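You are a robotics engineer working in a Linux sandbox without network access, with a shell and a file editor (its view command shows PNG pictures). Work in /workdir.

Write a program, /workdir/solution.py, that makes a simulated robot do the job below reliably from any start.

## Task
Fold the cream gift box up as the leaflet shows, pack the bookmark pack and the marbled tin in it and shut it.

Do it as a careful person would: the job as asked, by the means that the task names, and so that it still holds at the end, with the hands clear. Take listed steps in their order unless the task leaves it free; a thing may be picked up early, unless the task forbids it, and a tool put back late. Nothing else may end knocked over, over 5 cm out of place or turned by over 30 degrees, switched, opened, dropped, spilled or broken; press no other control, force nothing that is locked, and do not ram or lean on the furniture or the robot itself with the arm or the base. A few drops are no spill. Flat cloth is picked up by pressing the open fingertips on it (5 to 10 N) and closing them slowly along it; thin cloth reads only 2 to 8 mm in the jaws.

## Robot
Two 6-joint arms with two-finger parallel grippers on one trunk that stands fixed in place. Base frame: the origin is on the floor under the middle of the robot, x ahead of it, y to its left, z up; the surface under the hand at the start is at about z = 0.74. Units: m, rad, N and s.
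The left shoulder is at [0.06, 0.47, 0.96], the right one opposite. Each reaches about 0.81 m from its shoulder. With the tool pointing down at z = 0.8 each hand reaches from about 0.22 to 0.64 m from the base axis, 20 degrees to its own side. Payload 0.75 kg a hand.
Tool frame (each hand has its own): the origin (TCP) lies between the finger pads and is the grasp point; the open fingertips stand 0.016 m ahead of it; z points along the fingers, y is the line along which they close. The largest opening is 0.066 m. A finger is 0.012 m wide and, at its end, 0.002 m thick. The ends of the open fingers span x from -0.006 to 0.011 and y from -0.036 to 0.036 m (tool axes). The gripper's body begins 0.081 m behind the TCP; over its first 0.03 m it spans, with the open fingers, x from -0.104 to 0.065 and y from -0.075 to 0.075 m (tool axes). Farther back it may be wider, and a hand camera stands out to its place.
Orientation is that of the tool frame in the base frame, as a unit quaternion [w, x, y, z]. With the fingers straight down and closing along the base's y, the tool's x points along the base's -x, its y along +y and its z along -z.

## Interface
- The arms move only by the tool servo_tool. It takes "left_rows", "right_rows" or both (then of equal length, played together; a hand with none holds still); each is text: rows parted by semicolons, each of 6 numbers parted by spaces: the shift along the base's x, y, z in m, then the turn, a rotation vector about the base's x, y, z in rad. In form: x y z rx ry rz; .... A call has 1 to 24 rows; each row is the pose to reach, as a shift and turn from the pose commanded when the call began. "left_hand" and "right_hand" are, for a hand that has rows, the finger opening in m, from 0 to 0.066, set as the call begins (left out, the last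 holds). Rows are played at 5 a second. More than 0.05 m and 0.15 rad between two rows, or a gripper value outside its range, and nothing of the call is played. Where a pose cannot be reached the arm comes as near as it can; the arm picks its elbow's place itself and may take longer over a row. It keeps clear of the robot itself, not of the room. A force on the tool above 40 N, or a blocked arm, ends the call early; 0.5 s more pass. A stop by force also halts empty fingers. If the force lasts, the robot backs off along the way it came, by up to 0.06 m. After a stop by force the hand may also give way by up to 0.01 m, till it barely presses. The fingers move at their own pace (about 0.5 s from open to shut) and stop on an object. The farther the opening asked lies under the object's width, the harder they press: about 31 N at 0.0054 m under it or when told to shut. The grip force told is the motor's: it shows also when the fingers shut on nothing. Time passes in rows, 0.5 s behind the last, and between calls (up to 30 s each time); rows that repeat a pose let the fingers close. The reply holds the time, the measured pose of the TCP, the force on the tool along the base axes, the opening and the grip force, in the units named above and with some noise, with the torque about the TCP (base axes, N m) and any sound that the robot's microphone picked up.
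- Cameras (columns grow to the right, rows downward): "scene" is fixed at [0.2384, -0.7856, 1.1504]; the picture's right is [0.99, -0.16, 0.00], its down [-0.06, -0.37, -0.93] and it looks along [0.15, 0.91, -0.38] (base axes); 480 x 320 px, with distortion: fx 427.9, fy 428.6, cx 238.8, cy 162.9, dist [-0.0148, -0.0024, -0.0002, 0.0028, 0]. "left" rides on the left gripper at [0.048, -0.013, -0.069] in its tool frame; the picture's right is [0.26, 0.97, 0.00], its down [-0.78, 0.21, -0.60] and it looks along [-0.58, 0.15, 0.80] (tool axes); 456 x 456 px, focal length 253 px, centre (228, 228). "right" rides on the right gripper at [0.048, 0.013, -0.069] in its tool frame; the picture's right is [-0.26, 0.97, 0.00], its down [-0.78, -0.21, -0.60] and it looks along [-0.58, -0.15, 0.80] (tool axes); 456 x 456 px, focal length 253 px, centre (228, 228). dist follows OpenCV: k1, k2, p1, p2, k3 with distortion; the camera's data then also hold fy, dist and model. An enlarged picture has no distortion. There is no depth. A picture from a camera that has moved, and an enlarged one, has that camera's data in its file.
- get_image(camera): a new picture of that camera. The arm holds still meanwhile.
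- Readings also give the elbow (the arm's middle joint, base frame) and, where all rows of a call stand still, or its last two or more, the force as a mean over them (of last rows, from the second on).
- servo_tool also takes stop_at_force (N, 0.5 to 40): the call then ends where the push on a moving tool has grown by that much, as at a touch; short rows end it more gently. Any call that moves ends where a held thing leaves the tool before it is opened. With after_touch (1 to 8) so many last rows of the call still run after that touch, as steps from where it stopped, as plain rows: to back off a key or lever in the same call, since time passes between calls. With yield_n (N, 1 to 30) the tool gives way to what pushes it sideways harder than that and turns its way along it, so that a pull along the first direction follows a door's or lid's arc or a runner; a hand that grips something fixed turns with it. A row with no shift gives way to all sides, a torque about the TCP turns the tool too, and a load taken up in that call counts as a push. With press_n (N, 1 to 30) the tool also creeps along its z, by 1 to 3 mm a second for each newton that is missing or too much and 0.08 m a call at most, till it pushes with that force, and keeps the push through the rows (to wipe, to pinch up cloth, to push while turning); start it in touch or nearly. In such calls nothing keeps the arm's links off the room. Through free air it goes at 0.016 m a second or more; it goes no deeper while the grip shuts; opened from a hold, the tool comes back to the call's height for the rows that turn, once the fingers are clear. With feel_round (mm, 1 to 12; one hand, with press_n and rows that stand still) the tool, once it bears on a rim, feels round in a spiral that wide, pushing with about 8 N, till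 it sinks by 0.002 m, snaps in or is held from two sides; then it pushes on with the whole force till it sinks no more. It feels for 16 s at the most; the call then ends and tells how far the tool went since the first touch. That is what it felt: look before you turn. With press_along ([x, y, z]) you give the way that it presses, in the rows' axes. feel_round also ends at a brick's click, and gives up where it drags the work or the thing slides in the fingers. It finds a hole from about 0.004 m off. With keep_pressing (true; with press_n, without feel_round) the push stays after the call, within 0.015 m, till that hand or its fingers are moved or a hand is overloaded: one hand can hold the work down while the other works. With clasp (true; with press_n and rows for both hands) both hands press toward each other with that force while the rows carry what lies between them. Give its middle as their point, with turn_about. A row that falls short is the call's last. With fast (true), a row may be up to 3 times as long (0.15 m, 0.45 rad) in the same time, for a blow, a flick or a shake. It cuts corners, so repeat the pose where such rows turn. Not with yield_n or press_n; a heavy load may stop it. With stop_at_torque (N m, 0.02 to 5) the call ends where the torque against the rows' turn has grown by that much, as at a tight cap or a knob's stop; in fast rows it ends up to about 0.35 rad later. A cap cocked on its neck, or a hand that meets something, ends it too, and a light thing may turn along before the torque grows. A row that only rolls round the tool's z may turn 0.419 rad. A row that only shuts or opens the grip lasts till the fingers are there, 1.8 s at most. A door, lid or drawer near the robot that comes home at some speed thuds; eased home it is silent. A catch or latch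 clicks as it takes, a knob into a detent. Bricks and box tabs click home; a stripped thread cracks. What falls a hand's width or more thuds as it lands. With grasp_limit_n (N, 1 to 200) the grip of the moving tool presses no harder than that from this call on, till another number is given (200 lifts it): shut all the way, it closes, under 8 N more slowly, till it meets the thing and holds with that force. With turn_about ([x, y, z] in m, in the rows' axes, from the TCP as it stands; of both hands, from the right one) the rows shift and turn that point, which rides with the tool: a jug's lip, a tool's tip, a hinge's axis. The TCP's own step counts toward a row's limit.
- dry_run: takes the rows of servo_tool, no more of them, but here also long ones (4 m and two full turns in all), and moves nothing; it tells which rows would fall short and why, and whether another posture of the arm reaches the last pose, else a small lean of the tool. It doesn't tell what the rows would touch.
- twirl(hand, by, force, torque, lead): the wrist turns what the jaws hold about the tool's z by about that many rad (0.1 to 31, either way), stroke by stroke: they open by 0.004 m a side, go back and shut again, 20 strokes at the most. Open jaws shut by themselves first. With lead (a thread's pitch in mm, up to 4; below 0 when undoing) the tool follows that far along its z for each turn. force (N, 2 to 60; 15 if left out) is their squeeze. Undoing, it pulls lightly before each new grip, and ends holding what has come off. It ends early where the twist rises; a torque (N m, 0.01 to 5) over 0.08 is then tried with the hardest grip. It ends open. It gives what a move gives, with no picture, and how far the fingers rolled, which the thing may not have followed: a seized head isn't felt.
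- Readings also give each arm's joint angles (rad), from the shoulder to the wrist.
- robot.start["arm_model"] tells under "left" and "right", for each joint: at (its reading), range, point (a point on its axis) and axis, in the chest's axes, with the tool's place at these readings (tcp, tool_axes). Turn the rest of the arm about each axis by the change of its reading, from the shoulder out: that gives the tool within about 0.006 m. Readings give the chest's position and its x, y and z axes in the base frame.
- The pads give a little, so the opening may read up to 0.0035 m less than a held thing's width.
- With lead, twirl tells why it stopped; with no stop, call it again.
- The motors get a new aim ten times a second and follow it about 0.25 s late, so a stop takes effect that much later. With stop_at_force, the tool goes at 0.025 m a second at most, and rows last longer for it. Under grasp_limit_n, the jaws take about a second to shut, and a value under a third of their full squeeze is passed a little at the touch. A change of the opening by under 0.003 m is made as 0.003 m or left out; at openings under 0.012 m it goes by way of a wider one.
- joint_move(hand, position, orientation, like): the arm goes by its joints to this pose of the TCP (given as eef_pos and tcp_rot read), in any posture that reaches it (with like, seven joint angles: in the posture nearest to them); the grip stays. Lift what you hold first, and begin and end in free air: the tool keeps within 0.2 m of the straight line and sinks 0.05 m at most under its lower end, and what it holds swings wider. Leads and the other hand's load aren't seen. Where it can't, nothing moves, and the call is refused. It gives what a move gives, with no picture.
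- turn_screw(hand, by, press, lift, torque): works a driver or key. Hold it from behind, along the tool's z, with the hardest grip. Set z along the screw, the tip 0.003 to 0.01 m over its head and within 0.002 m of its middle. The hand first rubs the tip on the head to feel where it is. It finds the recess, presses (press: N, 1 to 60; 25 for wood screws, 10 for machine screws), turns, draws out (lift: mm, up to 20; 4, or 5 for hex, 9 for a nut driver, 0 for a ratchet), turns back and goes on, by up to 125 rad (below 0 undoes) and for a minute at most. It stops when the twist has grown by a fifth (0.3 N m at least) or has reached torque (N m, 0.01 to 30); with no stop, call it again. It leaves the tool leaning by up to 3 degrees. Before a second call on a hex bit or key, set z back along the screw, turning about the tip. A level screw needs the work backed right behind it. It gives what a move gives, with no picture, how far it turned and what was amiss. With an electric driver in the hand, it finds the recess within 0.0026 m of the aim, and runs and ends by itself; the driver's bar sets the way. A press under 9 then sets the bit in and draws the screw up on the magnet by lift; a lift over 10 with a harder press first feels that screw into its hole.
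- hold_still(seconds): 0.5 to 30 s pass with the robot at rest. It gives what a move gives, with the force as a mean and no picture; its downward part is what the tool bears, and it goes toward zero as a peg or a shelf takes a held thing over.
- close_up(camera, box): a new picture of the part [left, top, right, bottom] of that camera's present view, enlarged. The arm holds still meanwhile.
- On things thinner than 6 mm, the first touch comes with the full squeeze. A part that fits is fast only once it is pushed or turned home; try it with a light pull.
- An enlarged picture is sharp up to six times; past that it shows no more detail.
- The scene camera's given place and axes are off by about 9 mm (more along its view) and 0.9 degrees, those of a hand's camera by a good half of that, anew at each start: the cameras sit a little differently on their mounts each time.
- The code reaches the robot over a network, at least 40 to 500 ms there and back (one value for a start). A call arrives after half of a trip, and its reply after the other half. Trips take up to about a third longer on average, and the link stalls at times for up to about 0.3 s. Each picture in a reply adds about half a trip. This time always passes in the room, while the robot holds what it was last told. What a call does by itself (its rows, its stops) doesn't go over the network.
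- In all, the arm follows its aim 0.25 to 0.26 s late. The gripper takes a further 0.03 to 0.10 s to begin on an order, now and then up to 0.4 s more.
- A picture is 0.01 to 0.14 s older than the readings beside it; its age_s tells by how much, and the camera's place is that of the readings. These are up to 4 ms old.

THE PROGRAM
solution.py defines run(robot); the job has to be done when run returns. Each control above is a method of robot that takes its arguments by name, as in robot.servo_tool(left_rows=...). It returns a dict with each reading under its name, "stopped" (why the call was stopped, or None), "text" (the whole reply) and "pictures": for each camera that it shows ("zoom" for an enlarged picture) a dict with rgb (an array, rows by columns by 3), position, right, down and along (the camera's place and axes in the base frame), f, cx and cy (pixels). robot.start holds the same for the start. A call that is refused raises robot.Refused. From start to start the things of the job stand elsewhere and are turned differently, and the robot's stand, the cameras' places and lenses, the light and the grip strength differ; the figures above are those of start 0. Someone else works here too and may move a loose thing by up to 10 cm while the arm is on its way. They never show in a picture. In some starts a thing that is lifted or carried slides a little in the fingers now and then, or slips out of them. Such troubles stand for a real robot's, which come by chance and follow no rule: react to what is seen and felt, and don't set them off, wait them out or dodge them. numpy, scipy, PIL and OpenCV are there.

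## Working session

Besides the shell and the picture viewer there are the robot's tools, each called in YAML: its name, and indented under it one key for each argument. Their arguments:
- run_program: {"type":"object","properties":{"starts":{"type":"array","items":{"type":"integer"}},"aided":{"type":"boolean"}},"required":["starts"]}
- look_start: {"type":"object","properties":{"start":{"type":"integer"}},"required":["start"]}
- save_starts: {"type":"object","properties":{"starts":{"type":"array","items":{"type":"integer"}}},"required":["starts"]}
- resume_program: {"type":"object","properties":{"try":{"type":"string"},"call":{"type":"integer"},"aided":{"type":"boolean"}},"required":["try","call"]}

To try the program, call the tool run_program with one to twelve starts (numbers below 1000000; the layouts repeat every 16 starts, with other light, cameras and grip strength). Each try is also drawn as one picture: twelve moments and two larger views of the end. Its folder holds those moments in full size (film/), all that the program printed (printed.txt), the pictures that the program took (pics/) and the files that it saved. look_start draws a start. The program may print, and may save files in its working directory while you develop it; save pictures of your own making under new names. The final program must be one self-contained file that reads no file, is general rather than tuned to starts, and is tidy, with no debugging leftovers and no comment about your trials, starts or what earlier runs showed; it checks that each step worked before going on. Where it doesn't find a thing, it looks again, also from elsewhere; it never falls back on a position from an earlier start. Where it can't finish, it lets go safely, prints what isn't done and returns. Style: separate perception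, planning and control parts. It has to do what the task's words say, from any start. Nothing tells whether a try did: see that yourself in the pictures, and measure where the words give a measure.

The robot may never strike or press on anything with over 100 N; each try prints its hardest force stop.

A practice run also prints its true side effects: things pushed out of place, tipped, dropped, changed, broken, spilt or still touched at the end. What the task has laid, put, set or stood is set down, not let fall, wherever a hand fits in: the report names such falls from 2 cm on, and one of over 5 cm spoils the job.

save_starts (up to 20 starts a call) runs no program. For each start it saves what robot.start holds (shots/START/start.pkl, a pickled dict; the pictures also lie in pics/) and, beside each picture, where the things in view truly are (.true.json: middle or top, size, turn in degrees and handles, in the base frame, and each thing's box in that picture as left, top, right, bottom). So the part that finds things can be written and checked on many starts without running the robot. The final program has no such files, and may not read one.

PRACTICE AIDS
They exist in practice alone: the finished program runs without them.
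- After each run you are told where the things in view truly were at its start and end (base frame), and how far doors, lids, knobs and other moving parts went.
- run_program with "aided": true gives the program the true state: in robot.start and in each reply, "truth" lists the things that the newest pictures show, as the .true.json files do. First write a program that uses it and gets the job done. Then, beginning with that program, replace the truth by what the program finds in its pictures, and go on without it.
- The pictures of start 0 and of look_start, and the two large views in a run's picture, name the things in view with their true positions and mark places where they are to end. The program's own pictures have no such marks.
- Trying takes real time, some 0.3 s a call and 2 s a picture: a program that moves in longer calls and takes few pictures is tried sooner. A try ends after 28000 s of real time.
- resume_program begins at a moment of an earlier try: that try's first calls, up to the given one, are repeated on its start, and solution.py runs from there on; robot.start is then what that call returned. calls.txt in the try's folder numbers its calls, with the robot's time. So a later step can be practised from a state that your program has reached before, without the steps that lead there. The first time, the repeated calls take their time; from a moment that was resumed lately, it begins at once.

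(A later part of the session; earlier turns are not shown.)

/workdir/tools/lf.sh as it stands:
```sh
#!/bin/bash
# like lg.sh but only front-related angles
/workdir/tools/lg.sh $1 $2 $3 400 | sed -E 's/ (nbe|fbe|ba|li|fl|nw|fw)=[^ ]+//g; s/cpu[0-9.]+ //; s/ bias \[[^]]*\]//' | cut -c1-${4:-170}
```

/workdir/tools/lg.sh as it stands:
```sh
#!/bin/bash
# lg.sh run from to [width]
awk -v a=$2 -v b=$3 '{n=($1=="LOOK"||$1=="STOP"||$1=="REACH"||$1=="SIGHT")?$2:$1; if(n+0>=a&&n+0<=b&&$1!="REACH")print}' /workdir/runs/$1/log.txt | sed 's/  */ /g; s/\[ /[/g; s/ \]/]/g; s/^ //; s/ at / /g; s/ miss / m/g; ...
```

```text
truly, at the end (base frame, m): cream gift box middle [0.383, 0.073, 0.742], turned -4.0 degrees; bookmark pack middle [0.402, -0.288, 0.749], turned -92.0 degrees; cream gift box inside top [0.383, 0.075, 0.743], turned -4.0 degrees; marbled tin middle [0.582, -0.269, 0.75], turned -146.0 degrees; cream gift box left lid wing middle [0.291, 0.258, 0.742], turned to 0.3 degrees (shut 90.0, open 0.0); cream gift box lid middle [0.395, 0.248, 0.742], turned to 0.0 degrees (shut 90.0, open 0.0); cream gift box left back ear middle [0.318, 0.141, 0.769], turned to 89.6 degrees (shut 90.0, open 0.0); cream gift box lid flap middle [0.401, 0.328, 0.742], turned to 0.3 degrees (shut 90.0, open 0.0); cream gift box back wall middle [0.389, 0.163, 0.741], turned to -0.0 degrees (shut 90.0, open 0.0); cream gift box right back ear middle [0.458, 0.133, 0.77], turned to 86.9 degrees (shut 90.0, open 0.0); cream gift box left side middle [0.287, 0.08, 0.765], turned to 79.5 degrees (shut 90.0, open 0.0); cream gift box right lid wing middle [0.5, 0.244, 0.742], turned to 0.7 degrees (shut 90.0, open 0.0); cream gift box inner wall middle [0.376, -0.028, 0.806], turned to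 -0.4 degrees (shut 90.0, open 0.0); cream gift box wall top middle [0.376, -0.025, 0.78], turned to 36.7 degrees (shut 90.0, open 0.0); cream gift box right side middle [0.479, 0.067, 0.765], turned to 78.0 degrees (shut 90.0, open 0.0); cream gift box left front ear middle [0.311, 0.012, 0.77], turned to 84.0 degrees (shut 90.0, open 0.0)
truly, parts that move: cream gift box right side turns from 90 (shut) to 0 (open) degrees: 0 at the start, 0 to 142.9 on the way, 78 at the end; cream gift box right back ear turns from 90 (shut) to 0 (open) degrees: 0 at the start, -18.7 to 158.3 on the way, 86.9 at the end; cream gift box back wall turns from 90 (shut) to 0 (open) degrees: -0 at the start, -0.4 to 3.8 on the way, -0 at the end; cream gift box right front ear turns from 90 (shut) to 0 (open) degrees: -0 at the start, -18.7 to 147.5 on the way, 81.8 at the end; cream gift box front wall turns from 90 (shut) to 0 (open) degrees: -0 at the start, -0.2 to 92 on the way, 47.4 at the end; cream gift box wall top turns from 90 (shut) to 0 (open) degrees: -0 at the start, -0.3 to 91.4 on the way, 36.7 at the end; cream gift box right lid wing turns from 90 (shut) to 0 (open) degrees: 0 at the start, 0 to 0.9 on the way, 0.7 at the end; cream gift box lid turns from 90 (shut) to 0 (open) degrees: -0 at the start, -0.2 to 1.5 on the way, 0 at the end
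0 things @0-48 t80 [ 455.2  144.5 -164.9] 
1 room @48-57 t100 [ 455.2  144.5 -164.9] 
2 ready @57-133 t227 [396.3 127.6  -0.1] 
3 up @133-228 t368 [390.2 125.5   0.6] ns=82 nbe=-6 fs=84 ffe=-6 fbe=-6
4 wall @228-249 t396 [387.5 141.6  -0.4] ri=7 ns=82 nfe=-6 nbe=-6 fs=83 ffe=-6 fbe=-6
5 in @249-282 t462 [385.6 144.   -0.1] ri=7 ns=83 nbe=90 fs=84 ffe=-6 fbe=89
6 in @282-330 t544 [389.6   7.   -0. ] ri=7 ns=82 nfe=84 nbe=90 fs=81 ffe=82 fbe=88
ROLL 333 [5, 8, -1] [1, 7, -1]
Trouble: INJECTED @353
ROLL 369 [47, 45, 12] [48, 51, 2]
Trouble: the tabs have not clicked home @406
ROLL 433 [51, 25, 11] [45, 41, -1]
Trouble: the tabs have not clicked home @470
ROLL 486 [47, 41, 30] [48, 37, 0]
Trouble: the tabs have not clicked home @521
FAILED 7 lock the front wall @ 531  ri=37 ns=80 nfe=84 nbe=90 fs=78 fbe=87

start 100: the program ran to its end; ended at 952 s after 447 calls; force stops 0; side effects: none; picture: runs/078_start100/film.png
truly, at the start (base frame, m): cream gift box middle [0.434, 0.026, 0.741], turned -26.0 degrees; bookmark pack middle [0.569, -0.234, 0.749], turned 89.0 degrees; cream gift box inside top [0.435, 0.028, 0.743], turned -26.0 degrees; marbled tin middle [0.411, -0.24, 0.75], turned -14.0 degrees; cream gift box inner wall middle [0.371, -0.103, 0.741], turned to 0.0 degrees (shut 90.0, open 0.0); cream gift box right front ear middle [0.497, -0.107, 0.741], turned to -0.0 degrees (shut 90.0, open 0.0); cream gift box wall top middle [0.383, -0.079, 0.741], turned to -0.0 degrees (shut 90.0, open 0.0); cream gift box left side middle [0.331, 0.077, 0.741], turned to 0.0 degrees (shut 90.0, open 0.0); cream gift box left front ear middle [0.29, -0.006, 0.741], turned to -0.0 degrees (shut 90.0, open 0.0); cream gift box front wall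 middle [0.395, -0.055, 0.741], turned to -0.0 degrees (shut 90.0, open 0.0); cream gift box left back ear middle [0.37, 0.157, 0.741], turned to 0.0 degrees (shut 90.0, open 0.0); cream gift box back wall middle [0.474, 0.107, 0.741], turned to -0.0 degrees (shut 90.0, open 0.0); cream gift box right side middle [0.538, -0.024, 0.741], turned to 0.0 degrees (shut 90.0, open 0.0); cream gift box left lid wing middle [0.418, 0.232, 0.741], turned to 0.0 degrees (shut 90.0, open 0.0); cream gift box lid middle [0.511, 0.184, 0.741], turned to -0.0 degrees (shut 90.0, open 0.0); cream gift box right back ear middle [0.577, 0.056, 0.741], turned to 0.0 degrees (shut 90.0, open 0.0)
truly, at the end (base frame, m): cream gift box middle [0.381, 0.099, 0.741], turned -3.0 degrees; bookmark pack middle [0.569, -0.234, 0.749], turned 89.0 degrees; cream gift box inside top [0.381, 0.101, 0.743], turned -3.0 degrees; marbled tin middle [0.411, -0.24, 0.75], turned -14.0 degrees; cream gift box left back ear middle [0.316, 0.168, 0.769], turned to 86.7 degrees (shut 90.0, open 0.0); cream gift box left lid wing middle [0.287, 0.283, 0.742], turned to 0.6 degrees (shut 90.0, open 0.0); cream gift box lid middle [0.391, 0.274, 0.742], turned to 0.0 degrees (shut 90.0, open 0.0); cream gift box lid flap middle [0.395, 0.355, 0.742], turned to 0.2 degrees (shut 90.0, open 0.0); cream gift box back wall middle [0.386, 0.189, 0.741], turned to -0.0 degrees (shut 90.0, open 0.0); cream gift box right back ear middle [0.454, 0.159, 0.769], turned to 88.3 degrees (shut 90.0, open 0.0); cream gift box left side middle [0.286, 0.104, 0.765], turned to 80.8 degrees (shut 90.0, open 0.0); cream gift box right lid wing middle [0.496, 0.271, 0.742], turned to 0.4 degrees (shut 90.0, open 0.0);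 cream gift box right side middle [0.477, 0.094, 0.765], turned to 79.6 degrees (shut 90.0, open 0.0); cream gift box left front ear middle [0.311, 0.037, 0.769], turned to 84.1 degrees (shut 90.0, open 0.0); cream gift box inner wall middle [0.376, -0.001, 0.807], turned to 7.1 degrees (shut 90.0, open 0.0); cream gift box wall top middle [0.376, 0.002, 0.781], turned to 26.6 degrees (shut 90.0, open 0.0)
truly, parts that move: cream gift box inner wall turns from 90 (shut) to 0 (open) degrees: 0 at the start, -1.4 to 23.4 on the way, 7.1 at the end; cream gift box right front ear turns from 90 (shut) to 0 (open) degrees: -0 at the start, -27.9 to 146.8 on the way, 82.9 at the end; cream gift box wall top turns from 90 (shut) to 0 (open) degrees: -0 at the start, -0.2 to 91.8 on the way, 26.6 at the end; cream gift box left side turns from 90 (shut) to 0 (open) degrees: 0 at the start, 0 to 146.5 on the way, 80.8 at the end; cream gift box left front ear turns from 90 (shut) to 0 (open) degrees: -0 at the start, -27.9 to 151.2 on the way, 84.1 at the end; cream gift box front wall turns from 90 (shut) to 0 (open) degrees: -0 at the start, -0.2 to 91.2 on the way, 50.2 at the end; cream gift box left back ear turns from 90 (shut) to 0 (open) degrees: 0 at the start, -27.9 to 161.8 on the way, 86.7 at the end; cream gift box back wall turns from 90 (shut) to 0 (open) degrees: -0 at the start, -1 to 2.4 on the way, -0 at the end
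0 things @0-47 t87 [434.5  21.2 -26.8] 
1 room @47-47 t87 [434.5  21.2 -26.8] 
2 ready @47-93 t180 [394.4 127.5  -1.9] 
3 up @93-195 t359 [371.5 146.7  -2.4] ns=85 nfe=-13 nbe=-13 fs=86 ffe=-13 fbe=-13
4 wall @195-207 t379 [370.2 149.3  -2.7] ri=7 ns=85 nfe=-13 nbe=-13 fs=86 ffe=-13 fbe=-13
5 in @207-240 t453 [368.6 151.8  -2.5] ri=7 ns=86 nbe=91 fs=86 ffe=-13 fbe=89
6 in @240-290 t552 [379.2  -8.1  -4.4] ri=8 ns=80 nfe=84 nbe=90 fs=86 ffe=83 fbe=88
ROLL 293 [0, 8, 0] [0, 8, -1]
Trouble: INJECTED @314
ROLL 330 [49, 49, 14] [48, 52, 10]
Trouble: the tabs have not clicked home @367
ROLL 383 [48, 30, 10] [49, 28, 7]
Trouble: the front wall is not between the fingers @402
ROLL 418 [48, 41, 29] [50, 27, 7]
Trouble: the front wall is not between the fingers @437
FAILED 7 lock the front wall @ 447  ri=27 in=7 ns=81 nfe=84 nbe=87 fs=80 fbe=88

start 101: the program ran to its end; ended at 623 s after 365 calls; force stops 0; side effects: none; picture: runs/078_start101/film.png
truly, at the start (base frame, m): cream gift box middle [0.522, 0.221, 0.741], turned -16.0 degrees; bookmark pack middle [0.48, -0.01, 0.749], turned -91.0 degrees; cream gift box inside top [0.523, 0.223, 0.743], turned -16.0 degrees; marbled tin middle [0.35, 0.049, 0.75], turned -18.0 degrees; cream gift box left back ear middle [0.436, 0.339, 0.741], turned to 0.0 degrees (shut 90.0, open 0.0); cream gift box back wall middle [0.547, 0.308, 0.741], turned to -0.0 degrees (shut 90.0, open 0.0); cream gift box left lid wing middle [0.469, 0.421, 0.741], turned to 0.0 degrees (shut 90.0, open 0.0); cream gift box left side middle [0.411, 0.252, 0.741], turned to 0.0 degrees (shut 90.0, open 0.0); cream gift box lid middle [0.569, 0.39, 0.741], turned to -0.0 degrees (shut 90.0, open 0.0); cream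 gift box lid flap middle [0.591, 0.468, 0.741], turned to 0.0 degrees (shut 90.0, open 0.0); cream gift box left front ear middle [0.387, 0.163, 0.741], turned to -0.0 degrees (shut 90.0, open 0.0); cream gift box right back ear middle [0.657, 0.277, 0.741], turned to 0.0 degrees (shut 90.0, open 0.0); cream gift box front wall middle [0.498, 0.134, 0.741], turned to -0.0 degrees (shut 90.0, open 0.0); cream gift box right lid wing middle [0.671, 0.365, 0.741], turned to 0.0 degrees (shut 90.0, open 0.0); cream gift box right side middle [0.633, 0.191, 0.741], turned to 0.0 degrees (shut 90.0, open 0.0); cream gift box wall top middle [0.491, 0.109, 0.741], turned to -0.0 degrees (shut 90.0, open 0.0)
truly, at the end (base frame, m): cream gift box middle [0.383, 0.03, 0.742], turned -4.0 degrees; bookmark pack middle [0.406, -0.286, 0.749], turned -90.0 degrees; cream gift box inside top [0.383, 0.032, 0.743], turned -4.0 degrees; marbled tin middle [0.513, -0.345, 0.75], turned -24.0 degrees; cream gift box wall top middle [0.379, -0.034, 0.789], turned to 80.1 degrees (shut 90.0, open 0.0); cream gift box inner wall middle [0.379, -0.03, 0.767], turned to 98.8 degrees (shut 90.0, open 0.0); cream gift box front wall middle [0.379, -0.037, 0.765], turned to 89.5 degrees (shut 90.0, open 0.0); cream gift box lid flap middle [0.4, 0.285, 0.742], turned to 0.2 degrees (shut 90.0, open 0.0); cream gift box right side middle [0.475, 0.024, 0.765], turned to 88.9 degrees (shut 90.0, open 0.0); cream gift box lid middle [0.395, 0.205, 0.742], turned to 0.2 degrees (shut 90.0, open 0.0); cream gift box left side middle [0.292, 0.036, 0.765], turned to 88.9 degrees (shut 90.0, open 0.0); cream gift box right back ear middle [0.453, 0.089, 0.766], turned to 89.2 degrees (shut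 90.0, open 0.0); cream gift box left back ear middle [0.322, 0.098, 0.766], turned to 87.5 degrees (shut 90.0, open 0.0); cream gift box back wall middle [0.389, 0.12, 0.742], turned to -0.1 degrees (shut 90.0, open 0.0); cream gift box right lid wing middle [0.499, 0.201, 0.742], turned to 0.3 degrees (shut 90.0, open 0.0); leaflet middle [0.813, -0.016, 0.873], turned -136.0 degrees
truly, parts that move: cream gift box left back ear turns from 90 (shut) to 0 (open) degrees: 0 at the start, -20.1 to 162.6 on the way, 87.5 at the end; cream gift box back wall turns from 90 (shut) to 0 (open) degrees: -0 at the start, -2.2 to 2.5 on the way, -0.1 at the end; cream gift box left lid wing turns from 90 (shut) to 0 (open) degrees: 0 at the start, 0 to 0.4 on the way, 0.3 at the end; cream gift box left side turns from 90 (shut) to 0 (open) degrees: 0 at the start, 0 to 143.3 on the way, 88.9 at the end; cream gift box lid turns from 90 (shut) to 0 (open) degrees: -0 at the start, -0.2 to 1.7 on the way, 0.2 at the end; cream gift box lid flap turns from 90 (shut) to 0 (open) degrees: 0 at the start, 0 to 0.3 on the way, 0.2 at the end; cream gift box left front ear turns from 90 (shut) to 0 (open) degrees: -0 at the start, -20.2 to 152.9 on the way, 89.6 at the end; cream gift box right back ear turns from 90 (shut) to 0 (open) degrees: 0 at the start, -18.2 to 159.3 on the way, 89.2 at the end
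0 things @0-48 t75 [526.4 217.2 -15.8] 
1 room @48-70 t117 [526.4 217.2 -15.8] 
2 ready @70-107 t178 [407.9 154.1  -1.6] 
3 up @107-204 t321 [413.1 160.2  -1.6] ns=83 nfe=-8 nbe=-8 fs=84 ffe=-3 fbe=-3
4 wall @204-216 t338 [409.6 164.5  -1.5] ri=7 ns=83 nfe=-8 nbe=-8 fs=84 ffe=-3 fbe=-3
5 in @216-257 t413 [387.7  23.8  -4.4] ri=8 ns=84 nbe=91 fs=84 ffe=-3 fbe=90
6 in @257-289 t473 [387.2  21.   -4. ] ri=8 ns=84 nfe=84 nbe=91 fs=85 ffe=82 fbe=90
ROLL 292 [1, 8, 0] [0, 8, -1]
Trouble: INJECTED @314
ROLL 330 [48, 53, 54] [51, 56, 24]
7 wall @289-365 t623 [386.4  28.9  -3.7] fr=90 ri=80 in=99 ns=89 nfe=90 nbe=88 fs=89 ffe=90 fbe=89

start 102: the program ran to its end; ended at 1282 s after 791 calls; force stops 0; side effects: none; picture: runs/078_start102/film.png
truly, at the start (base frame, m): cream gift box middle [0.478, 0.05, 0.741], turned -28.0 degrees; bookmark pack middle [0.583, -0.241, 0.749], turned 134.0 degrees; cream gift box inside top [0.479, 0.051, 0.743], turned -28.0 degrees; marbled tin middle [0.423, -0.223, 0.75], turned -40.0 degrees; cream gift box left side middle [0.376, 0.104, 0.741], turned to 0.0 degrees (shut 90.0, open 0.0); cream gift box left front ear middle [0.333, 0.022, 0.742], turned to 0.0 degrees (shut 90.0, open 0.0); cream gift box left back ear middle [0.419, 0.183, 0.741], turned to 0.0 degrees (shut 90.0, open 0.0); cream gift box front wall middle [0.435, -0.03, 0.742], turned to 0.0 degrees (shut 90.0, open 0.0); cream gift box wall top middle [0.423, -0.054, 0.742], turned to -0.0 degrees (shut 90.0, open 0.0); cream gift box inner wall middle [0.41, -0.077, 0.742], turned to -0.0 degrees (shut 90.0, open 0.0); cream gift box back wall middle [0.52, 0.129, 0.741], turned to 0.0 degrees (shut 90.0, open 0.0); cream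 gift box left lid wing middle [0.47, 0.256, 0.741], turned to 0.0 degrees (shut 90.0, open 0.0); cream gift box right front ear middle [0.536, -0.086, 0.741], turned to -0.0 degrees (shut 90.0, open 0.0); cream gift box lid middle [0.56, 0.204, 0.741], turned to 0.0 degrees (shut 90.0, open 0.0); cream gift box right side middle [0.58, -0.005, 0.741], turned to -0.0 degrees (shut 90.0, open 0.0); cream gift box right back ear middle [0.622, 0.075, 0.741], turned to 0.0 degrees (shut 90.0, open 0.0)
truly, at the end (base frame, m): cream gift box middle [0.455, 0.054, 0.741], turned 92.0 degrees; bookmark pack middle [0.583, -0.241, 0.749], turned 134.0 degrees; cream gift box inside top [0.453, 0.054, 0.743], turned 92.0 degrees; marbled tin middle [0.423, -0.223, 0.75], turned -40.0 degrees; cream gift box right back ear middle [0.387, 0.12, 0.768], turned to 85.1 degrees (shut 90.0, open 0.0); cream gift box right lid wing middle [0.273, 0.153, 0.742], turned to 0.9 degrees (shut 90.0, open 0.0); cream gift box right side middle [0.452, 0.149, 0.765], turned to 83.4 degrees (shut 90.0, open 0.0); cream gift box left lid wing middle [0.28, -0.056, 0.742], turned to 1.1 degrees (shut 90.0, open 0.0); cream gift box right front ear middle [0.521, 0.122, 0.768], turned to 80.2 degrees (shut 90.0, open 0.0); cream gift box back wall middle [0.365, 0.052, 0.742], turned to 0.1 degrees (shut 90.0, open 0.0); cream gift box lid middle [0.28, 0.049, 0.741], turned to -0.3 degrees (shut 90.0, open 0.0); cream gift box left back ear middle [0.392, -0.021, 0.772], turned to 86.8 degrees (shut 90.0, open 0.0); cream gift box left side middle [0.458, -0.044, 0.764], turned to 73.0 degrees (shut 90.0, open 0.0); cream gift box lid flap middle [0.199, 0.046, 0.742], turned to 0.9 degrees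 (shut 90.0, open 0.0); cream gift box front wall middle [0.543, 0.057, 0.75], turned to 21.4 degrees (shut 90.0, open 0.0); cream gift box left front ear middle [0.521, -0.014, 0.773], turned to 87.6 degrees (shut 90.0, open 0.0)
truly, parts that move: cream gift box left side turns from 90 (shut) to 0 (open) degrees: 0 at the start, 0 to 141 on the way, 73 at the end; cream gift box left front ear turns from 90 (shut) to 0 (open) degrees: 0 at the start, -13.6 to 160.8 on the way, 87.6 at the end; cream gift box left back ear turns from 90 (shut) to 0 (open) degrees: 0 at the start, -13.6 to 162 on the way, 86.8 at the end; cream gift box front wall turns from 90 (shut) to 0 (open) degrees: 0 at the start, -1.5 to 45.4 on the way, 21.4 at the end; cream gift box wall top turns from 90 (shut) to 0 (open) degrees: -0 at the start, -0.1 to 30.7 on the way, 14.5 at the end; cream gift box inner wall turns from 90 (shut) to 0 (open) degrees: -0 at the start, -1.4 to 14.8 on the way, 0.4 at the end; cream gift box back wall turns from 90 (shut) to 0 (open) degrees: 0 at the start, -2.2 to 8.7 on the way, 0.1 at the end; cream gift box left lid wing turns from 90 (shut) to 0 (open) degrees: 0 at the start, 0 to 1.3 on the way, 1.1 at the end
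0 things @0-48 t77 [482.3  47.9 -28.3] 
1 room @48-48 t77 [482.3  47.9 -28.3] 
2 ready @48-103 t165 [391.8 130.2  -1.6] 
3 up @103-274 t417 [396.  132.4  -0.4] ns=84 fs=86 ffe=-13 fbe=-13
4 wall @274-286 t433 [394.2 136.7  -0.7] ri=8 ns=84 fs=85 ffe=-13 fbe=-13
Trouble: the box has moved @310
5 in @286-348 t544 [418.3 130.2  -6.9] ri=8 ns=83 nbe=90 fs=86 ffe=-13 fbe=88
6 in @348-395 t624 [384.9  -6.5 -10.1] ri=8 ns=73 nfe=90 nbe=89 fs=84 ffe=83 fbe=88
ROLL 398 [0, 8, 0] [1, 8, -1]
Trouble: INJECTED @409
Trouble: the box does not slide @514
Trouble: the box does not slide @653
Trouble: the box does not slide @786
FAILED 7 lock the front wall @ 791  fr=21 ns=73 nfe=88 nbe=87 fs=83 ffe=80 fbe=85

start 104: the program ran to its end; ended at 876 s after 469 calls; force stops 0; side effects: none; picture: runs/078_start104/film.png
truly, at the start (base frame, m): cream gift box middle [0.39, -0.01, 0.741], turned -25.0 degrees; bookmark pack middle [0.311, -0.255, 0.749], turned 165.0 degrees; cream gift box inside top [0.391, -0.008, 0.743], turned -25.0 degrees; marbled tin middle [0.498, -0.228, 0.75], turned -101.0 degrees; cream gift box left back ear middle [0.324, 0.12, 0.741], turned to 0.0 degrees (shut 90.0, open 0.0); cream gift box left side middle [0.286, 0.039, 0.741], turned to 0.0 degrees (shut 90.0, open 0.0); cream gift box back wall middle [0.428, 0.072, 0.741], turned to -0.0 degrees (shut 90.0, open 0.0); cream gift box left lid wing middle [0.371, 0.196, 0.741], turned to 0.0 degrees (shut 90.0, open 0.0); cream gift box lid middle [0.464, 0.149, 0.741], turned to -0.0 degrees (shut 90.0, open 0.0); cream gift box left front ear middle [0.247, -0.045, 0.741], turned to -0.0 degrees (shut 90.0, open 0.0); cream gift box front wall middle [0.352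, -0.092, 0.741], turned to -0.0 degrees (shut 90.0, open 0.0); cream gift box right back ear middle [0.532, 0.023, 0.741], turned to 0.0 degrees (shut 90.0, open 0.0); cream gift box wall top middle [0.34, -0.116, 0.741], turned to -0.0 degrees (shut 90.0, open 0.0); cream gift box lid flap middle [0.498, 0.222, 0.741], turned to 0.0 degrees (shut 90.0, open 0.0); cream gift box right side middle [0.494, -0.058, 0.741], turned to 0.0 degrees (shut 90.0, open 0.0); cream gift box inner wall middle [0.329, -0.14, 0.741], turned to 0.0 degrees (shut 90.0, open 0.0)
truly, at the end (base frame, m): cream gift box middle [0.385, 0.067, 0.742], turned -5.0 degrees; bookmark pack middle [0.311, -0.255, 0.749], turned 165.0 degrees; cream gift box inside top [0.385, 0.069, 0.743], turned -5.0 degrees; marbled tin middle [0.498, -0.228, 0.75], turned -101.0 degrees; cream gift box left lid wing middle [0.296, 0.254, 0.742], turned to 0.2 degrees (shut 90.0, open 0.0); cream gift box left back ear middle [0.32, 0.144, 0.77], turned to 72.6 degrees (shut 90.0, open 0.0); cream gift box lid middle [0.4, 0.242, 0.742], turned to 0.1 degrees (shut 90.0, open 0.0); cream gift box lid flap middle [0.407, 0.322, 0.742], turned to 0.1 degrees (shut 90.0, open 0.0); cream gift box back wall middle [0.393, 0.157, 0.742], turned to -0.0 degrees (shut 90.0, open 0.0); cream gift box right back ear middle [0.464, 0.133, 0.77], turned to 70.9 degrees (shut 90.0, open 0.0); cream gift box left side middle [0.289, 0.076, 0.765], turned to 78.0 degrees (shut 90.0, open 0.0); cream gift box right lid wing middle [0.505, 0.236, 0.742], turned to 0.2 degrees (shut 90.0, open 0.0); cream gift box inner wall middle [0.376, -0.035, 0.807], turned to 15.7 degrees (shut 90.0, open 0.0); cream gift box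 wall top middle [0.377, -0.031, 0.781], turned to 18.3 degrees (shut 90.0, open 0.0); cream gift box right side middle [0.482, 0.059, 0.765], turned to 76.4 degrees (shut 90.0, open 0.0); cream gift box left front ear middle [0.312, 0.007, 0.771], turned to 84.1 degrees (shut 90.0, open 0.0)
truly, parts that move: cream gift box left back ear turns from 90 (shut) to 0 (open) degrees: 0 at the start, -13 to 161.8 on the way, 72.6 at the end; cream gift box left side turns from 90 (shut) to 0 (open) degrees: 0 at the start, 0 to 140.7 on the way, 78 at the end; cream gift box back wall turns from 90 (shut) to 0 (open) degrees: -0 at the start, -0.6 to 3 on the way, -0 at the end; cream gift box left lid wing turns from 90 (shut) to 0 (open) degrees: 0 at the start, 0 to 0.3 on the way, 0.2 at the end; cream gift box lid turns from 90 (shut) to 0 (open) degrees: -0 at the start, -0.2 to 1.2 on the way, 0.1 at the end; cream gift box left front ear turns from 90 (shut) to 0 (open) degrees: -0 at the start, -13 to 152.6 on the way, 84.1 at the end; cream gift box front wall turns from 90 (shut) to 0 (open) degrees: -0 at the start, -0.2 to 91.8 on the way, 49.5 at the end; cream gift box right back ear turns from 90 (shut) to 0 (open) degrees: 0 at the start, -11.8 to 159 on the way, 70.9 at the end
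0 things @0-47 t78 [390.9  -5.3 -24.9] 
1 room @47-47 t78 [390.9  -5.3 -24.9] 
2 ready @47-84 t146 [396.  129.6  -2.3] 
3 up @84-190 t298 [381.1 148.5  -1.3] ns=82 fs=82
4 wall @190-202 t316 [377.7 153.2  -1.3] ri=7 ns=82 fs=82
5 in @202-233 t377 [374.6 155.7  -1.2] ri=7 ns=82 nbe=90 fs=82 fbe=88
6 in @233-274 t450 [389.7   4.5  -0.3] ri=7 ns=83 nfe=84 nbe=90 fs=82 ffe=82 fbe=88
ROLL 277 [1, 8, 0] [0, 7, -1]
Trouble: INJECTED @293
ROLL 309 [48, 43, 10] [50, 27, 20]
Trouble: the tabs have not clicked home @344
ROLL 371 [49, 33, -1] [48, 20, 16]
Trouble: the tabs have not clicked home @408
ROLL 424 [53, 22, 8] [49, 18, 16]
Trouble: the tabs have not clicked home @459
FAILED 7 lock the front wall @ 469  ri=18 in=16 ns=78 nfe=84 nbe=73 fs=76 fbe=71

start 105: the program ran to its end; ended at 857 s after 476 calls; force stops 1, the hardest at 40 N; side effects: none; picture: runs/078_start105/film.png
truly, at the start (base frame, m): cream gift box middle [0.414, 0.03, 0.741], turned -13.0 degrees; bookmark pack middle [0.54, -0.271, 0.749], turned -121.0 degrees; cream gift box inside top [0.415, 0.032, 0.743], turned -13.0 degrees; marbled tin middle [0.328, -0.308, 0.75], turned -54.0 degrees; cream gift box left side middle [0.302, 0.056, 0.741], turned to 0.0 degrees (shut 90.0, open 0.0); cream gift box left back ear middle [0.323, 0.144, 0.741], turned to 0.0 degrees (shut 90.0, open 0.0); cream gift box back wall middle [0.435, 0.118, 0.741], turned to -0.0 degrees (shut 90.0, open 0.0); cream gift box left front ear middle [0.282, -0.034, 0.741], turned to -0.0 degrees (shut 90.0, open 0.0); cream gift box inner wall middle [0.382, -0.11, 0.741], turned to 0.0 degrees (shut 90.0, open 0.0); cream gift box left lid wing middle [0.353, 0.227, 0.741], turned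 to 0.0 degrees (shut 90.0, open 0.0); cream gift box front wall middle [0.394, -0.058, 0.741], turned to -0.0 degrees (shut 90.0, open 0.0); cream gift box wall top middle [0.388, -0.084, 0.741], turned to -0.0 degrees (shut 90.0, open 0.0); cream gift box lid middle [0.454, 0.201, 0.741], turned to -0.0 degrees (shut 90.0, open 0.0); cream gift box right side middle [0.527, 0.004, 0.741], turned to 0.0 degrees (shut 90.0, open 0.0); cream gift box right back ear middle [0.547, 0.092, 0.741], turned to 0.0 degrees (shut 90.0, open 0.0); cream gift box right front ear middle [0.506, -0.086, 0.741], turned to -0.0 degrees (shut 90.0, open 0.0)
truly, at the end (base frame, m): cream gift box middle [0.39, 0.078, 0.742], turned 1.0 degrees; bookmark pack middle [0.54, -0.271, 0.749], turned -121.0 degrees; cream gift box inside top [0.39, 0.08, 0.743], turned 1.0 degrees; marbled tin middle [0.328, -0.308, 0.75], turned -54.0 degrees; cream gift box left lid wing middle [0.283, 0.255, 0.742], turned to 0.4 degrees (shut 90.0, open 0.0); cream gift box lid middle [0.388, 0.253, 0.742], turned to 0.0 degrees (shut 90.0, open 0.0); cream gift box lid flap middle [0.387, 0.334, 0.742], turned to 0.2 degrees (shut 90.0, open 0.0); cream gift box left back ear middle [0.32, 0.142, 0.768], turned to 87.2 degrees (shut 90.0, open 0.0); cream gift box back wall middle [0.389, 0.168, 0.742], turned to -0.0 degrees (shut 90.0, open 0.0); cream gift box right back ear middle [0.459, 0.143, 0.77], turned to 88.7 degrees (shut 90.0, open 0.0); cream gift box right lid wing middle [0.492, 0.257, 0.742], turned to 0.5 degrees (shut 90.0, open 0.0); cream gift box left side middle [0.295, 0.077, 0.765], turned to 82.1 degrees (shut 90.0, open 0.0); cream gift box inner wall middle [0.391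, -0.022, 0.807], turned to 1.0 degrees (shut 90.0, open 0.0); cream gift box wall top middle [0.391, -0.019, 0.781], turned to 31.3 degrees (shut 90.0, open 0.0); cream gift box right side middle [0.486, 0.079, 0.765], turned to 79.1 degrees (shut 90.0, open 0.0); cream gift box left front ear middle [0.324, 0.012, 0.769], turned to 85.0 degrees (shut 90.0, open 0.0)
truly, parts that move: cream gift box left side turns from 90 (shut) to 0 (open) degrees: 0 at the start, 0 to 146.6 on the way, 82.1 at the end; cream gift box left back ear turns from 90 (shut) to 0 (open) degrees: 0 at the start, -27.9 to 161.1 on the way, 87.2 at the end; cream gift box back wall turns from 90 (shut) to 0 (open) degrees: -0 at the start, -0.5 to 0.7 on the way, -0 at the end; cream gift box left front ear turns from 90 (shut) to 0 (open) degrees: -0 at the start, -27.9 to 153.5 on the way, 85 at the end; cream gift box inner wall turns from 90 (shut) to 0 (open) degrees: 0 at the start, -4.5 to 15.5 on the way, 1 at the end; cream gift box left lid wing turns from 90 (shut) to 0 (open) degrees: 0 at the start, 0 to 0.5 on the way, 0.4 at the end; cream gift box front wall turns from 90 (shut) to 0 (open) degrees: -0 at the start, -2.7 to 92 on the way, 50.4 at the end; cream gift box wall top turns from 90 (shut) to 0 (open) degrees: -0 at the start, -0 to 88.3 on the way, 31.3 at the end
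0 things @0-47 t74 [411.2  23.4 -13.8] 
1 room @47-47 t74 [411.2  23.4 -13.8] 
2 ready @47-89 t146 [386.5 115.7 -12.6] 
3 up @89-191 t290 [381.6 130.2 -12.9] ns=84 nfe=-12 nbe=-12 fs=84 ffe=-7 fbe=-7
4 wall @191-203 t308 [378.9 136.5 -13.2] ri=7 ns=84 nfe=-12 nbe=-12 fs=83 ffe=-7 fbe=-7
5 in @203-235 t369 [379.6 137.8 -13.6] ri=7 ns=85 nbe=90 fs=84 ffe=-7 fbe=90
STOP 242 row 5 (left hand):  40 N (the readings are from after the stop); 
Trouble: stopped in row 5 (left hand): the force on the tool passed its limit at 40 N (the readings are from after the stop); the commanded pose is now the measured one @242
Trouble: the box has moved @255
6 in @235-308 t491 [374.7  -2.3  -2.6] ri=6 ns=82 nfe=81 nbe=89 fs=84 ffe=83 fbe=89
ROLL 311 [1, 8, 0] [1, 6, 0]
Trouble: INJECTED @331
ROLL 347 [48, 45, 11] [50, 49, 5]
Trouble: the tabs have not clicked home @383
ROLL 399 [50, 27, 7] [50, 32, 2]
Trouble: the front wall is not between the fingers @418
ROLL 445 [46, 38, 5] [47, 31, 1]
Trouble: the front wall is not between the fingers @466
FAILED 7 lock the front wall @ 476  ri=31 ns=82 nfe=85 nbe=87 fs=79 fbe=89

start 106: the program ran to its end; ended at 914 s after 525 calls; force stops 1, the hardest at 40 N; side effects: none; picture: runs/078_start106/film.png
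truly, at the start (base frame, m): cream gift box middle [0.504, 0.131, 0.741], turned 164.0 degrees; bookmark pack middle [0.597, -0.312, 0.749], turned -127.0 degrees; cream gift box inside top [0.504, 0.129, 0.743], turned 164.0 degrees; marbled tin middle [0.619, -0.211, 0.75], turned 50.0 degrees; cream gift box lid flap middle [0.433, -0.115, 0.741], turned to 0.0 degrees (shut 90.0, open 0.0); cream gift box right lid wing middle [0.354, -0.011, 0.741], turned to 0.0 degrees (shut 90.0, open 0.0); cream gift box lid middle [0.456, -0.037, 0.741], turned to -0.0 degrees (shut 90.0, open 0.0); cream gift box right back ear middle [0.369, 0.077, 0.741], turned to 0.0 degrees (shut 90.0, open 0.0); cream gift box right side middle [0.394, 0.163, 0.741], turned to 0.0 degrees (shut 90.0, open 0.0); cream gift box left lid wing middle [0.555, -0.069, 0.741], turned to 0.0 degrees (shut 90.0, open 0.0); cream gift box right front ear middle [0.42, 0.252, 0.741], turned to -0.0 degrees (shut 90.0, open 0.0); cream gift box back wall middle [0.479, 0.044, 0.741], turned to -0.0 degrees (shut 90.0, open 0.0); cream gift box front wall middle [0.53, 0.218, 0.741], turned to -0.0 degrees (shut 90.0, open 0.0); cream gift box left back ear middle [0.59, 0.013, 0.741], turned to 0.0 degrees (shut 90.0, open 0.0); cream gift box wall top middle [0.537, 0.244, 0.741], turned to -0.0 degrees (shut 90.0, open 0.0); cream gift box inner wall middle [0.544, 0.269, 0.741], turned to 0.0 degrees (shut 90.0, open 0.0)
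truly, at the end (base frame, m): cream gift box middle [0.433, -0.007, 0.742], turned 3.0 degrees; bookmark pack middle [0.597, -0.312, 0.749], turned -127.0 degrees; cream gift box inside top [0.433, -0.006, 0.743], turned 3.0 degrees; marbled tin middle [0.619, -0.211, 0.75], turned 50.0 degrees; cream gift box lid flap middle [0.419, 0.247, 0.759], turned to 1.2 degrees (shut 90.0, open 0.0); cream gift box left lid wing middle [0.319, 0.164, 0.749], turned to 0.2 degrees (shut 90.0, open 0.0); cream gift box lid middle [0.423, 0.167, 0.749], turned to 7.0 degrees (shut 90.0, open 0.0); cream gift box wall top middle [0.438, -0.103, 0.782], turned to 29.0 degrees (shut 90.0, open 0.0); cream gift box inner wall middle [0.437, -0.083, 0.795], turned to 75.3 degrees (shut 90.0, open 0.0); cream gift box left front ear middle [0.371, -0.077, 0.769], turned to 83.3 degrees (shut 90.0, open 0.0); cream gift box front wall middle [0.437, -0.088, 0.76], turned to 51.9 degrees (shut 90.0, open 0.0); cream gift box left back ear middle [0.361, 0.053, 0.768], turned to 87.4 degrees (shut 90.0, open 0.0); cream gift box right lid wing middle [0.527, 0.176, 0.749], turned to 0.6 degrees (shut 90.0, open 0.0); cream gift box back wall middle [0.428, 0.083, 0.742], turned to -0.1 degrees (shut 90.0, open 0.0); cream gift box right front ear middle [0.501, -0.07, 0.768], turned to 84.2 degrees (shut 90.0, open 0.0); cream gift box left side middle [0.338, -0.012, 0.765], turned to 82.6 degrees (shut 90.0, open 0.0)
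truly, parts that move: cream gift box lid flap turns from 90 (shut) to 0 (open) degrees: 0 at the start, 0 to 1.3 on the way, 1.2 at the end; cream gift box right lid wing turns from 90 (shut) to 0 (open) degrees: 0 at the start, 0 to 0.6 on the way, 0.6 at the end; cream gift box lid turns from 90 (shut) to 0 (open) degrees: -0 at the start, -0.1 to 24.7 on the way, 7 at the end; cream gift box right back ear turns from 90 (shut) to 0 (open) degrees: 0 at the start, -17.6 to 158.9 on the way, 88.4 at the end; cream gift box right side turns from 90 (shut) to 0 (open) degrees: 0 at the start, 0 to 144.2 on the way, 84.1 at the end; cream gift box left lid wing turns from 90 (shut) to 0 (open) degrees: 0 at the start, 0 to 0.2 on the way, 0.2 at the end; cream gift box right front ear turns from 90 (shut) to 0 (open) degrees: -0 at the start, -17.2 to 150.4 on the way, 84.2 at the end; cream gift box back wall turns from 90 (shut) to 0 (open) degrees: -0 at the start, -13.7 to 6.9 on the way, -0.1 at the end
0 things @0-47 t73 [498.  129.6 163.7] 
1 room @47-47 t73 [498.  129.6 163.7] 
2 ready @47-136 t218 [433.6 162.7   2. ] 
3 up @136-238 t355 [416.1 177.8   3.2] ns=82 fs=84 ffe=-3 fbe=-3
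4 wall @238-250 t371 [413.3 182.    2.9] ri=7 ns=82 fs=84 ffe=-3 fbe=-3
5 in @250-295 t449 [429.7  40.4   2.6] ri=7 ns=82 nbe=91 fs=84 ffe=-3 fbe=89
REACH 330 right  1 (row 1: joint 2 at its end (1 is at the shoulder); short by 0.004
6 in @295-339 t520 [427.7 -24.5   2.3] ri=7 ns=82 nfe=82 nbe=91 fs=82 ffe=84 fbe=89
ROLL 342 [1, 7, -1] [0, 7, -1]
Trouble: INJECTED @363
ROLL 379 [47, 42, 29] [48, 50, 15]
Trouble: the tabs have not clicked home @421
ROLL 437 [41, 43, 31] [40, 25, 70]
STOP 459 row 2 (right hand):  40 N (the readings are from after the stop); 
Trouble: stopped in row 2 (right hand): the force on the tool passed its limit at 40 N (the readings are from after the stop); the commanded pose is now the measured one @459
ROLL 475 [41, 49, 52] [41, 30, 70]
Trouble: the tabs have not clicked home @515
FAILED 7 lock the front wall @ 525  fr=52 ri=29 in=75 li=7 ns=83 nfe=83 nbe=87 ffe=84
```

```bash
cd /workdir; tools/lf.sh 078_start98 344 368 150; echo; tools/lf.sh 078_start99 369 398 150
```

```text
LOOK 344 r box ok=1 q=0.74 n=168 tries=1 spot [387.4 62.4 -1.1] d[-0.2 65. -0.1] err [-1.8 -3.2 -0.2] fr=46/46~1 ri=51/41~4 in=54/2~5 ns=87/86~2 nfe=8
345 t615 R n6 [58.6 -192.1 171.4] m[-0.5 2.4 0.9] w66.0 F[2. 1. 4.] g0 | fr=46 ri=41 nfe=86 fs=86 ffe=84
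346 t616 R n3 [57.5 -192.2 150.6] m[-1.6 2.3 2.1] w66.0 F[2. -0. 4.] g0 | fr=46 ri=41 nfe=86 fs=86 ffe=84
LOOK 347 r box ok=1 q=0.74 n=367 tries=1 spot [387.2 61.6 -1.2] d[-0.2 -0.8 -0.1] err [-2. -3.9 -0.3] fr=46/46~1 ri=33/41~3 in=13/2~4 nfe=86/86~2 fs=8
348 t628 R n11 [-0.9 -148.9 103.9] m[-0.9 1.1 1.9] w66.0 F[1. 1. 4.] g0 | fr=46 ri=41 ns=86 nfe=86 fs=86 ffe=84
349 t629 R n3 [-1.8 -148.2 80.9] m[-1.8 1.8 0.9] w66.0 F[1. 1. 3.] g0 | fr=46 ri=41 ns=86 nfe=86 fs=86 ffe=84
LOOK 350 r box ok=1 q=0.64 n=94 tries=1 spot [387. 61.7 -0.9] d[-0.2 0.1 0.2] err [-2.4 -3.8 0.] fr=46/46~1 ri=33/41~2 in=12/2~3 ns=87/86~2 nfe=86/86~
351 t632 R n5 [-0.9 -171.8 96.8] m[-0.9 0.2 1.4] w66.0 F[2. 1. 3.] g0 | fr=46 ri=41 ns=86 nfe=86 fs=86 ffe=84
352 t633 R n3 [0.1 -171.9 73.8] m[0.1 0. 0.5] w66.0 F[3. 1. 3.] g0 | fr=46 ri=41 ns=86 nfe=86 fs=86 ffe=84
353 t636 L n11 [-0.8 4.2 38.] m[-0.8 -0.8 -1.] w30.0 F[2. -0. 3.] g0 | fr=46 ri=41 ns=86 nfe=86 fs=86 ffe=84
354 t638 L n3 [-2.3 5.5 15.9] m[-2.3 0.5 -1.1] w30.0 F[-6. 4. 5.] g0 | fr=46 ri=41 ns=86 nfe=86 fs=86 ffe=84
355 t639 L n4 [-1.7 5. 6.4] m[-1.7 -0. 1.4] w30.0 F[-4. 5. 21.] g0 | fr=46 ri=41 ns=86 nfe=86 fs=86 ffe=84
356 t641 R n3 [-3. -171.7 47.1] m[-3. 0.3 -1.3] w66.0 F[1. 0. 3.] g0 | fr=46 ri=41 ns=86 nfe=86 fs=86 ffe=84
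357 t644 R n14 [4. -50.5 58.3] m[4. 0.8 3.] w66.0 F[-8. -11. 5.] g0 | fr=78 ri=41 ns=85 nfe=88 fs=85 ffe=88
358 t645 R n2 [-0.5 -58.2 48.8] m[-0.5 -1.4 -4.2] w55.3 F[-8. -9. 3.] g1 | fr=68 ri=41 ns=85 nfe=86 fs=85 ffe=86
359 t646 R n2 [-0.9 -58.3 43.7] m[-0.9 -5. -5.2] w44.5 F[-8. -12. 2.] g1 | fr=72 ri=40 ns=85 nfe=87 fs=84 ffe=87
360 t648 L n5 [1.5 102. 71.2] m[1.5 2. -1.8] w30.0 F[8. -5. -4.] g0 | fr=51 ri=40 ns=85 nfe=86 fs=84 ffe=84
361 t649 L n2 [-0.1 108.5 15.9] m[-0.1 2.5 -1.1] w60.1 F[-5. 3. 4.] g0 | fr=51 ri=40 ns=85 nfe=86 fs=84 ffe=84
362 t651 L n4 [1. 108.3 6.3] m[1. 2.3 1.3] w59.7 F[-6. 4. 20.] g0 | fr=51 ri=40 ns=85 nfe=86 fs=84 ffe=84
363 t652 R n2 [-1. -50.9 44.4] m[-1. 1.9 2.4] w44.3 F[-10. -13. 1.] g0 | fr=57 ri=40 ns=85 nfe=86 fs=84 ffe=84
364 t653 R n3 [1.6 -51.9 36.] m[1.6 0.5 0.4] w39.6 F[-11. -17. 2.] g1 | fr=60 ri=40 ns=85 nfe=86 fs=84 ffe=85
365 t654 R n2 [2.4 -57.2 24.8] m[2.4 -1.2 3.3] w27.7 F[-11. -19. 2.] g1 | fr=61 ri=40 ns=85 nfe=86 fs=84 ffe=84
366 t657 R n7 [2.4 -51. 27.2] m[2.4 12.2 7.9] w2.9 F[12. 18. 8.] g33 | fr=84 ri=20 in=-3 ns=84 nfe=89 fs=83 ffe=88
367 t658 L n1 [0.2 107.5 8.] m[0.2 1.5 -1.] w60.1 F[6. -3. -8.] g0 | fr=84 ri=20 in=-3 ns=84 nfe=89 fs=83 ffe=88
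368 t659 L n6 [1.2 136.3 42.5] m[1.2 1.4 -1.] w66.0 F[7. -4. -7.] g0 | fr=84 ri=20 in=-3 ns=84 nfe=89 fs=83 ffe=89

LOOK 369 r box ok=1 q=0.88 n=305 tries=1 spot [385.5 57.7 0.1] d[0.1 -0.5 -0.2] err [2.4 -0.9 -0.1] fr=47/48~1 ri=45/51~3 in=12/2~4 nfe=86/84~2 fs=84/
370 t647 R n11 [-1.5 -148.5 101.8] m[-1.5 1.5 -0.2] w65.8 F[-1. -1. 3.] g0 | fr=48 ri=51 ns=84 nfe=84 fs=84 ffe=82
371 t649 R n3 [-1.2 -149. 79.7] m[-1.2 1. -0.3] w65.8 F[2. 1. 4.] g0 | fr=48 ri=51 ns=84 nfe=84 fs=84 ffe=82
LOOK 372 r box ok=1 q=0.80 n=79 tries=1 spot [385.3 57.5 0.2] d[-0.2 -0.2 0.2] err [2.1 -1. 0.] fr=47/48~1 ri=45/51~3 in=11/2~3 ns=84/84~2 nfe=86/84~2
373 t651 R n5 [-1.4 -173.5 94.8] m[-1.4 -2.2 -1.2] w65.8 F[-0. -0. 4.] g0 | fr=48 ri=51 ns=84 nfe=84 fs=84 ffe=82
374 t652 R n3 [-0. -172.6 72.3] m[-0. -1.4 -1.8] w65.8 F[-1. -0. 3.] g0 | fr=48 ri=51 ns=84 nfe=84 fs=84 ffe=82
375 t655 L n11 [-1.2 6.8 37.5] m[-1.2 1.8 -1.5] w29.9 F[-0. -0. 3.] g0 | fr=48 ri=51 ns=84 nfe=84 fs=84 ffe=82
376 t657 L n3 [-0.1 3.9 17.4] m[-0.1 -1.1 0.4] w29.9 F[-4. 4. 5.] g0 | fr=48 ri=51 ns=84 nfe=84 fs=84 ffe=82
377 t658 L n4 [0.7 4.2 5.6] m[0.7 -0.8 0.6] w30.2 F[-4. 4. 18.] g1 | fr=48 ri=51 ns=84 nfe=84 fs=84 ffe=82
378 t660 R n3 [-0.3 -172.8 48.3] m[-0.3 -1.5 -0.8] w65.8 F[-1. -1. 4.] g0 | fr=48 ri=51 ns=84 nfe=84 fs=84 ffe=82
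379 t663 R n14 [0. -51.6 55.] m[0. -0.3 -0.3] w66.1 F[-7. -10. 3.] g1 | fr=74 ri=51 ns=83 nfe=87 fs=82 ffe=86
380 t665 R n2 [-0.7 -59.6 49.3] m[-0.7 -2.9 -3.6] w55.4 F[-1. -2. 0.] g0 | fr=66 ri=51 ns=82 nfe=85 fs=82 ffe=84
STOP 380 row 2 (right hand): the held thing left the tool; 
381 t666 L n1 [0.7 4.1 5.6] m[0.7 -0.9 0.6] w30.2 F[-6. 5. 19.] g1 R n1 [-0.5 -57.8 50.8] m[-0.5 -1. -2.2] w56.0 F[-3. -5. -4.] g1 | fr=68 ri=51 ns=82
382 t667 R n2 [1.4 -52.4 58.6] m[1.4 1. 9.7] w44.1 F[-9. -11. 2.] g0 | fr=80 ri=44 ns=82 nfe=88 fs=81 ffe=88
383 t669 L n5 [0.4 101.6 70.2] m[0.4 1.6 -2.8] w29.9 F[7. -5. -6.] g0 | fr=52 ri=45 ns=82 nfe=84 fs=81 ffe=82
384 t670 L n2 [-0.1 107.4 15.6] m[-0.1 1.4 -1.4] w60.0 F[-3. 3. 4.] g0 | fr=51 ri=45 ns=82 nfe=84 fs=81 ffe=82
385 t672 L n4 [0.9 106.6 5.4] m[0.9 0.6 0.4] w60.0 F[-6. 5. 20.] g0 | fr=51 ri=46 ns=82 nfe=84 fs=81 ffe=82
386 t673 R n2 [3.3 -52.8 46.1] m[3.3 0. 4.] w44.1 F[-8. -12. 4.] g0 | fr=47 ri=52 ns=82 nfe=84 fs=81 ffe=82
387 t674 R n3 [3.3 -54. 40.8] m[3.3 -1.6 5.2] w40.3 F[-11. -19. 6.] g2 | fr=46 ri=62 ns=82 nfe=84 fs=81 ffe=82
388 t676 R n2 [10.9 -68.1 25.3] m[10.9 -12.1 3.8] w27.3 F[3. 3. -0.] g0 | fr=35 ri=57 ns=82 nfe=84 fs=81 ffe=82
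STOP 388 row 2 (right hand): the held thing left the tool; 
389 t676 L n1 [5.5 110.6 5.7] m[5.5 4.6 0.7] w60.0 F[2. 4. 18.] g0 R n1 [5.1 -56.6 22.7] m[5.1 -0.6 1.1] w27.8 F[1. -4. 7.] g2 | fr=48 ri=53 ns=82 nfe
390 t678 R n7 [-5.2 -46.7 24.1] m[-5.2 16.5 4.9] w3.8 F[11. 19. 6.] g21 | fr=81 ri=24 in=-4 ns=81 nfe=88 fs=80 ffe=87
391 t680 R n6 [-5.9 -49.8 23.2] m[-5.9 13.5 4.6] w3.5 F[11. 15. 7.] g21 | fr=74 ri=23 in=-4 ns=81 nfe=86 fs=80 ffe=86
392 t682 R n5 [-6.1 -47.8 23.7] m[-6.1 15.4 4.7] w3.5 F[-2. -2. 12.] g21 | fr=79 ri=23 in=-4 ns=81 nfe=87 fs=80 ffe=87
393 t684 R n7 [-5.9 -47.1 23.8] m[-5.9 16.2 4.8] w3.2 F[7. 12. 18.] g21 | fr=80 ri=21 in=-3 ns=81 nfe=88 fs=80 ffe=87
394 t686 R n6 [-6.3 -47.5 17.9] m[-6.3 15.8 2.9] w4.3 F[1. 0. 24.] g14 | fr=78 ri=26 in=-2 ns=81 nfe=87 fs=80 ffe=87
395 t688 R n5 [-6.5 -48.3 17.7] m[-6.5 14.9 3.1] w3.8 F[9. 16. 6.] g21 | fr=74 ri=25 in=-2 ns=81 nfe=86 fs=80 ffe=86
396 t690 R n5 [-6.4 -47.2 18.2] m[-6.4 16.1 3.2] w3.8 F[-2. -3. 11.] g21 | fr=78 ri=25 in=-2 ns=81 nfe=87 fs=80 ffe=87
397 t692 R n7 [-6.5 -47.2 18.2] m[-6.5 16.1 3.2] w3.8 F[7. 11. 16.] g21 | fr=78 ri=24 in=-2 ns=81 nfe=87 fs=80 ffe=87
398 t693 R n6 [-6.4 -47.4 18.1] m[-6.4 15.9 7.1] w4.1 F[-7. -9. 26.] g14 | fr=78 ri=25 in=-2 ns=81 nfe=87 fs=80 ffe=87
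```

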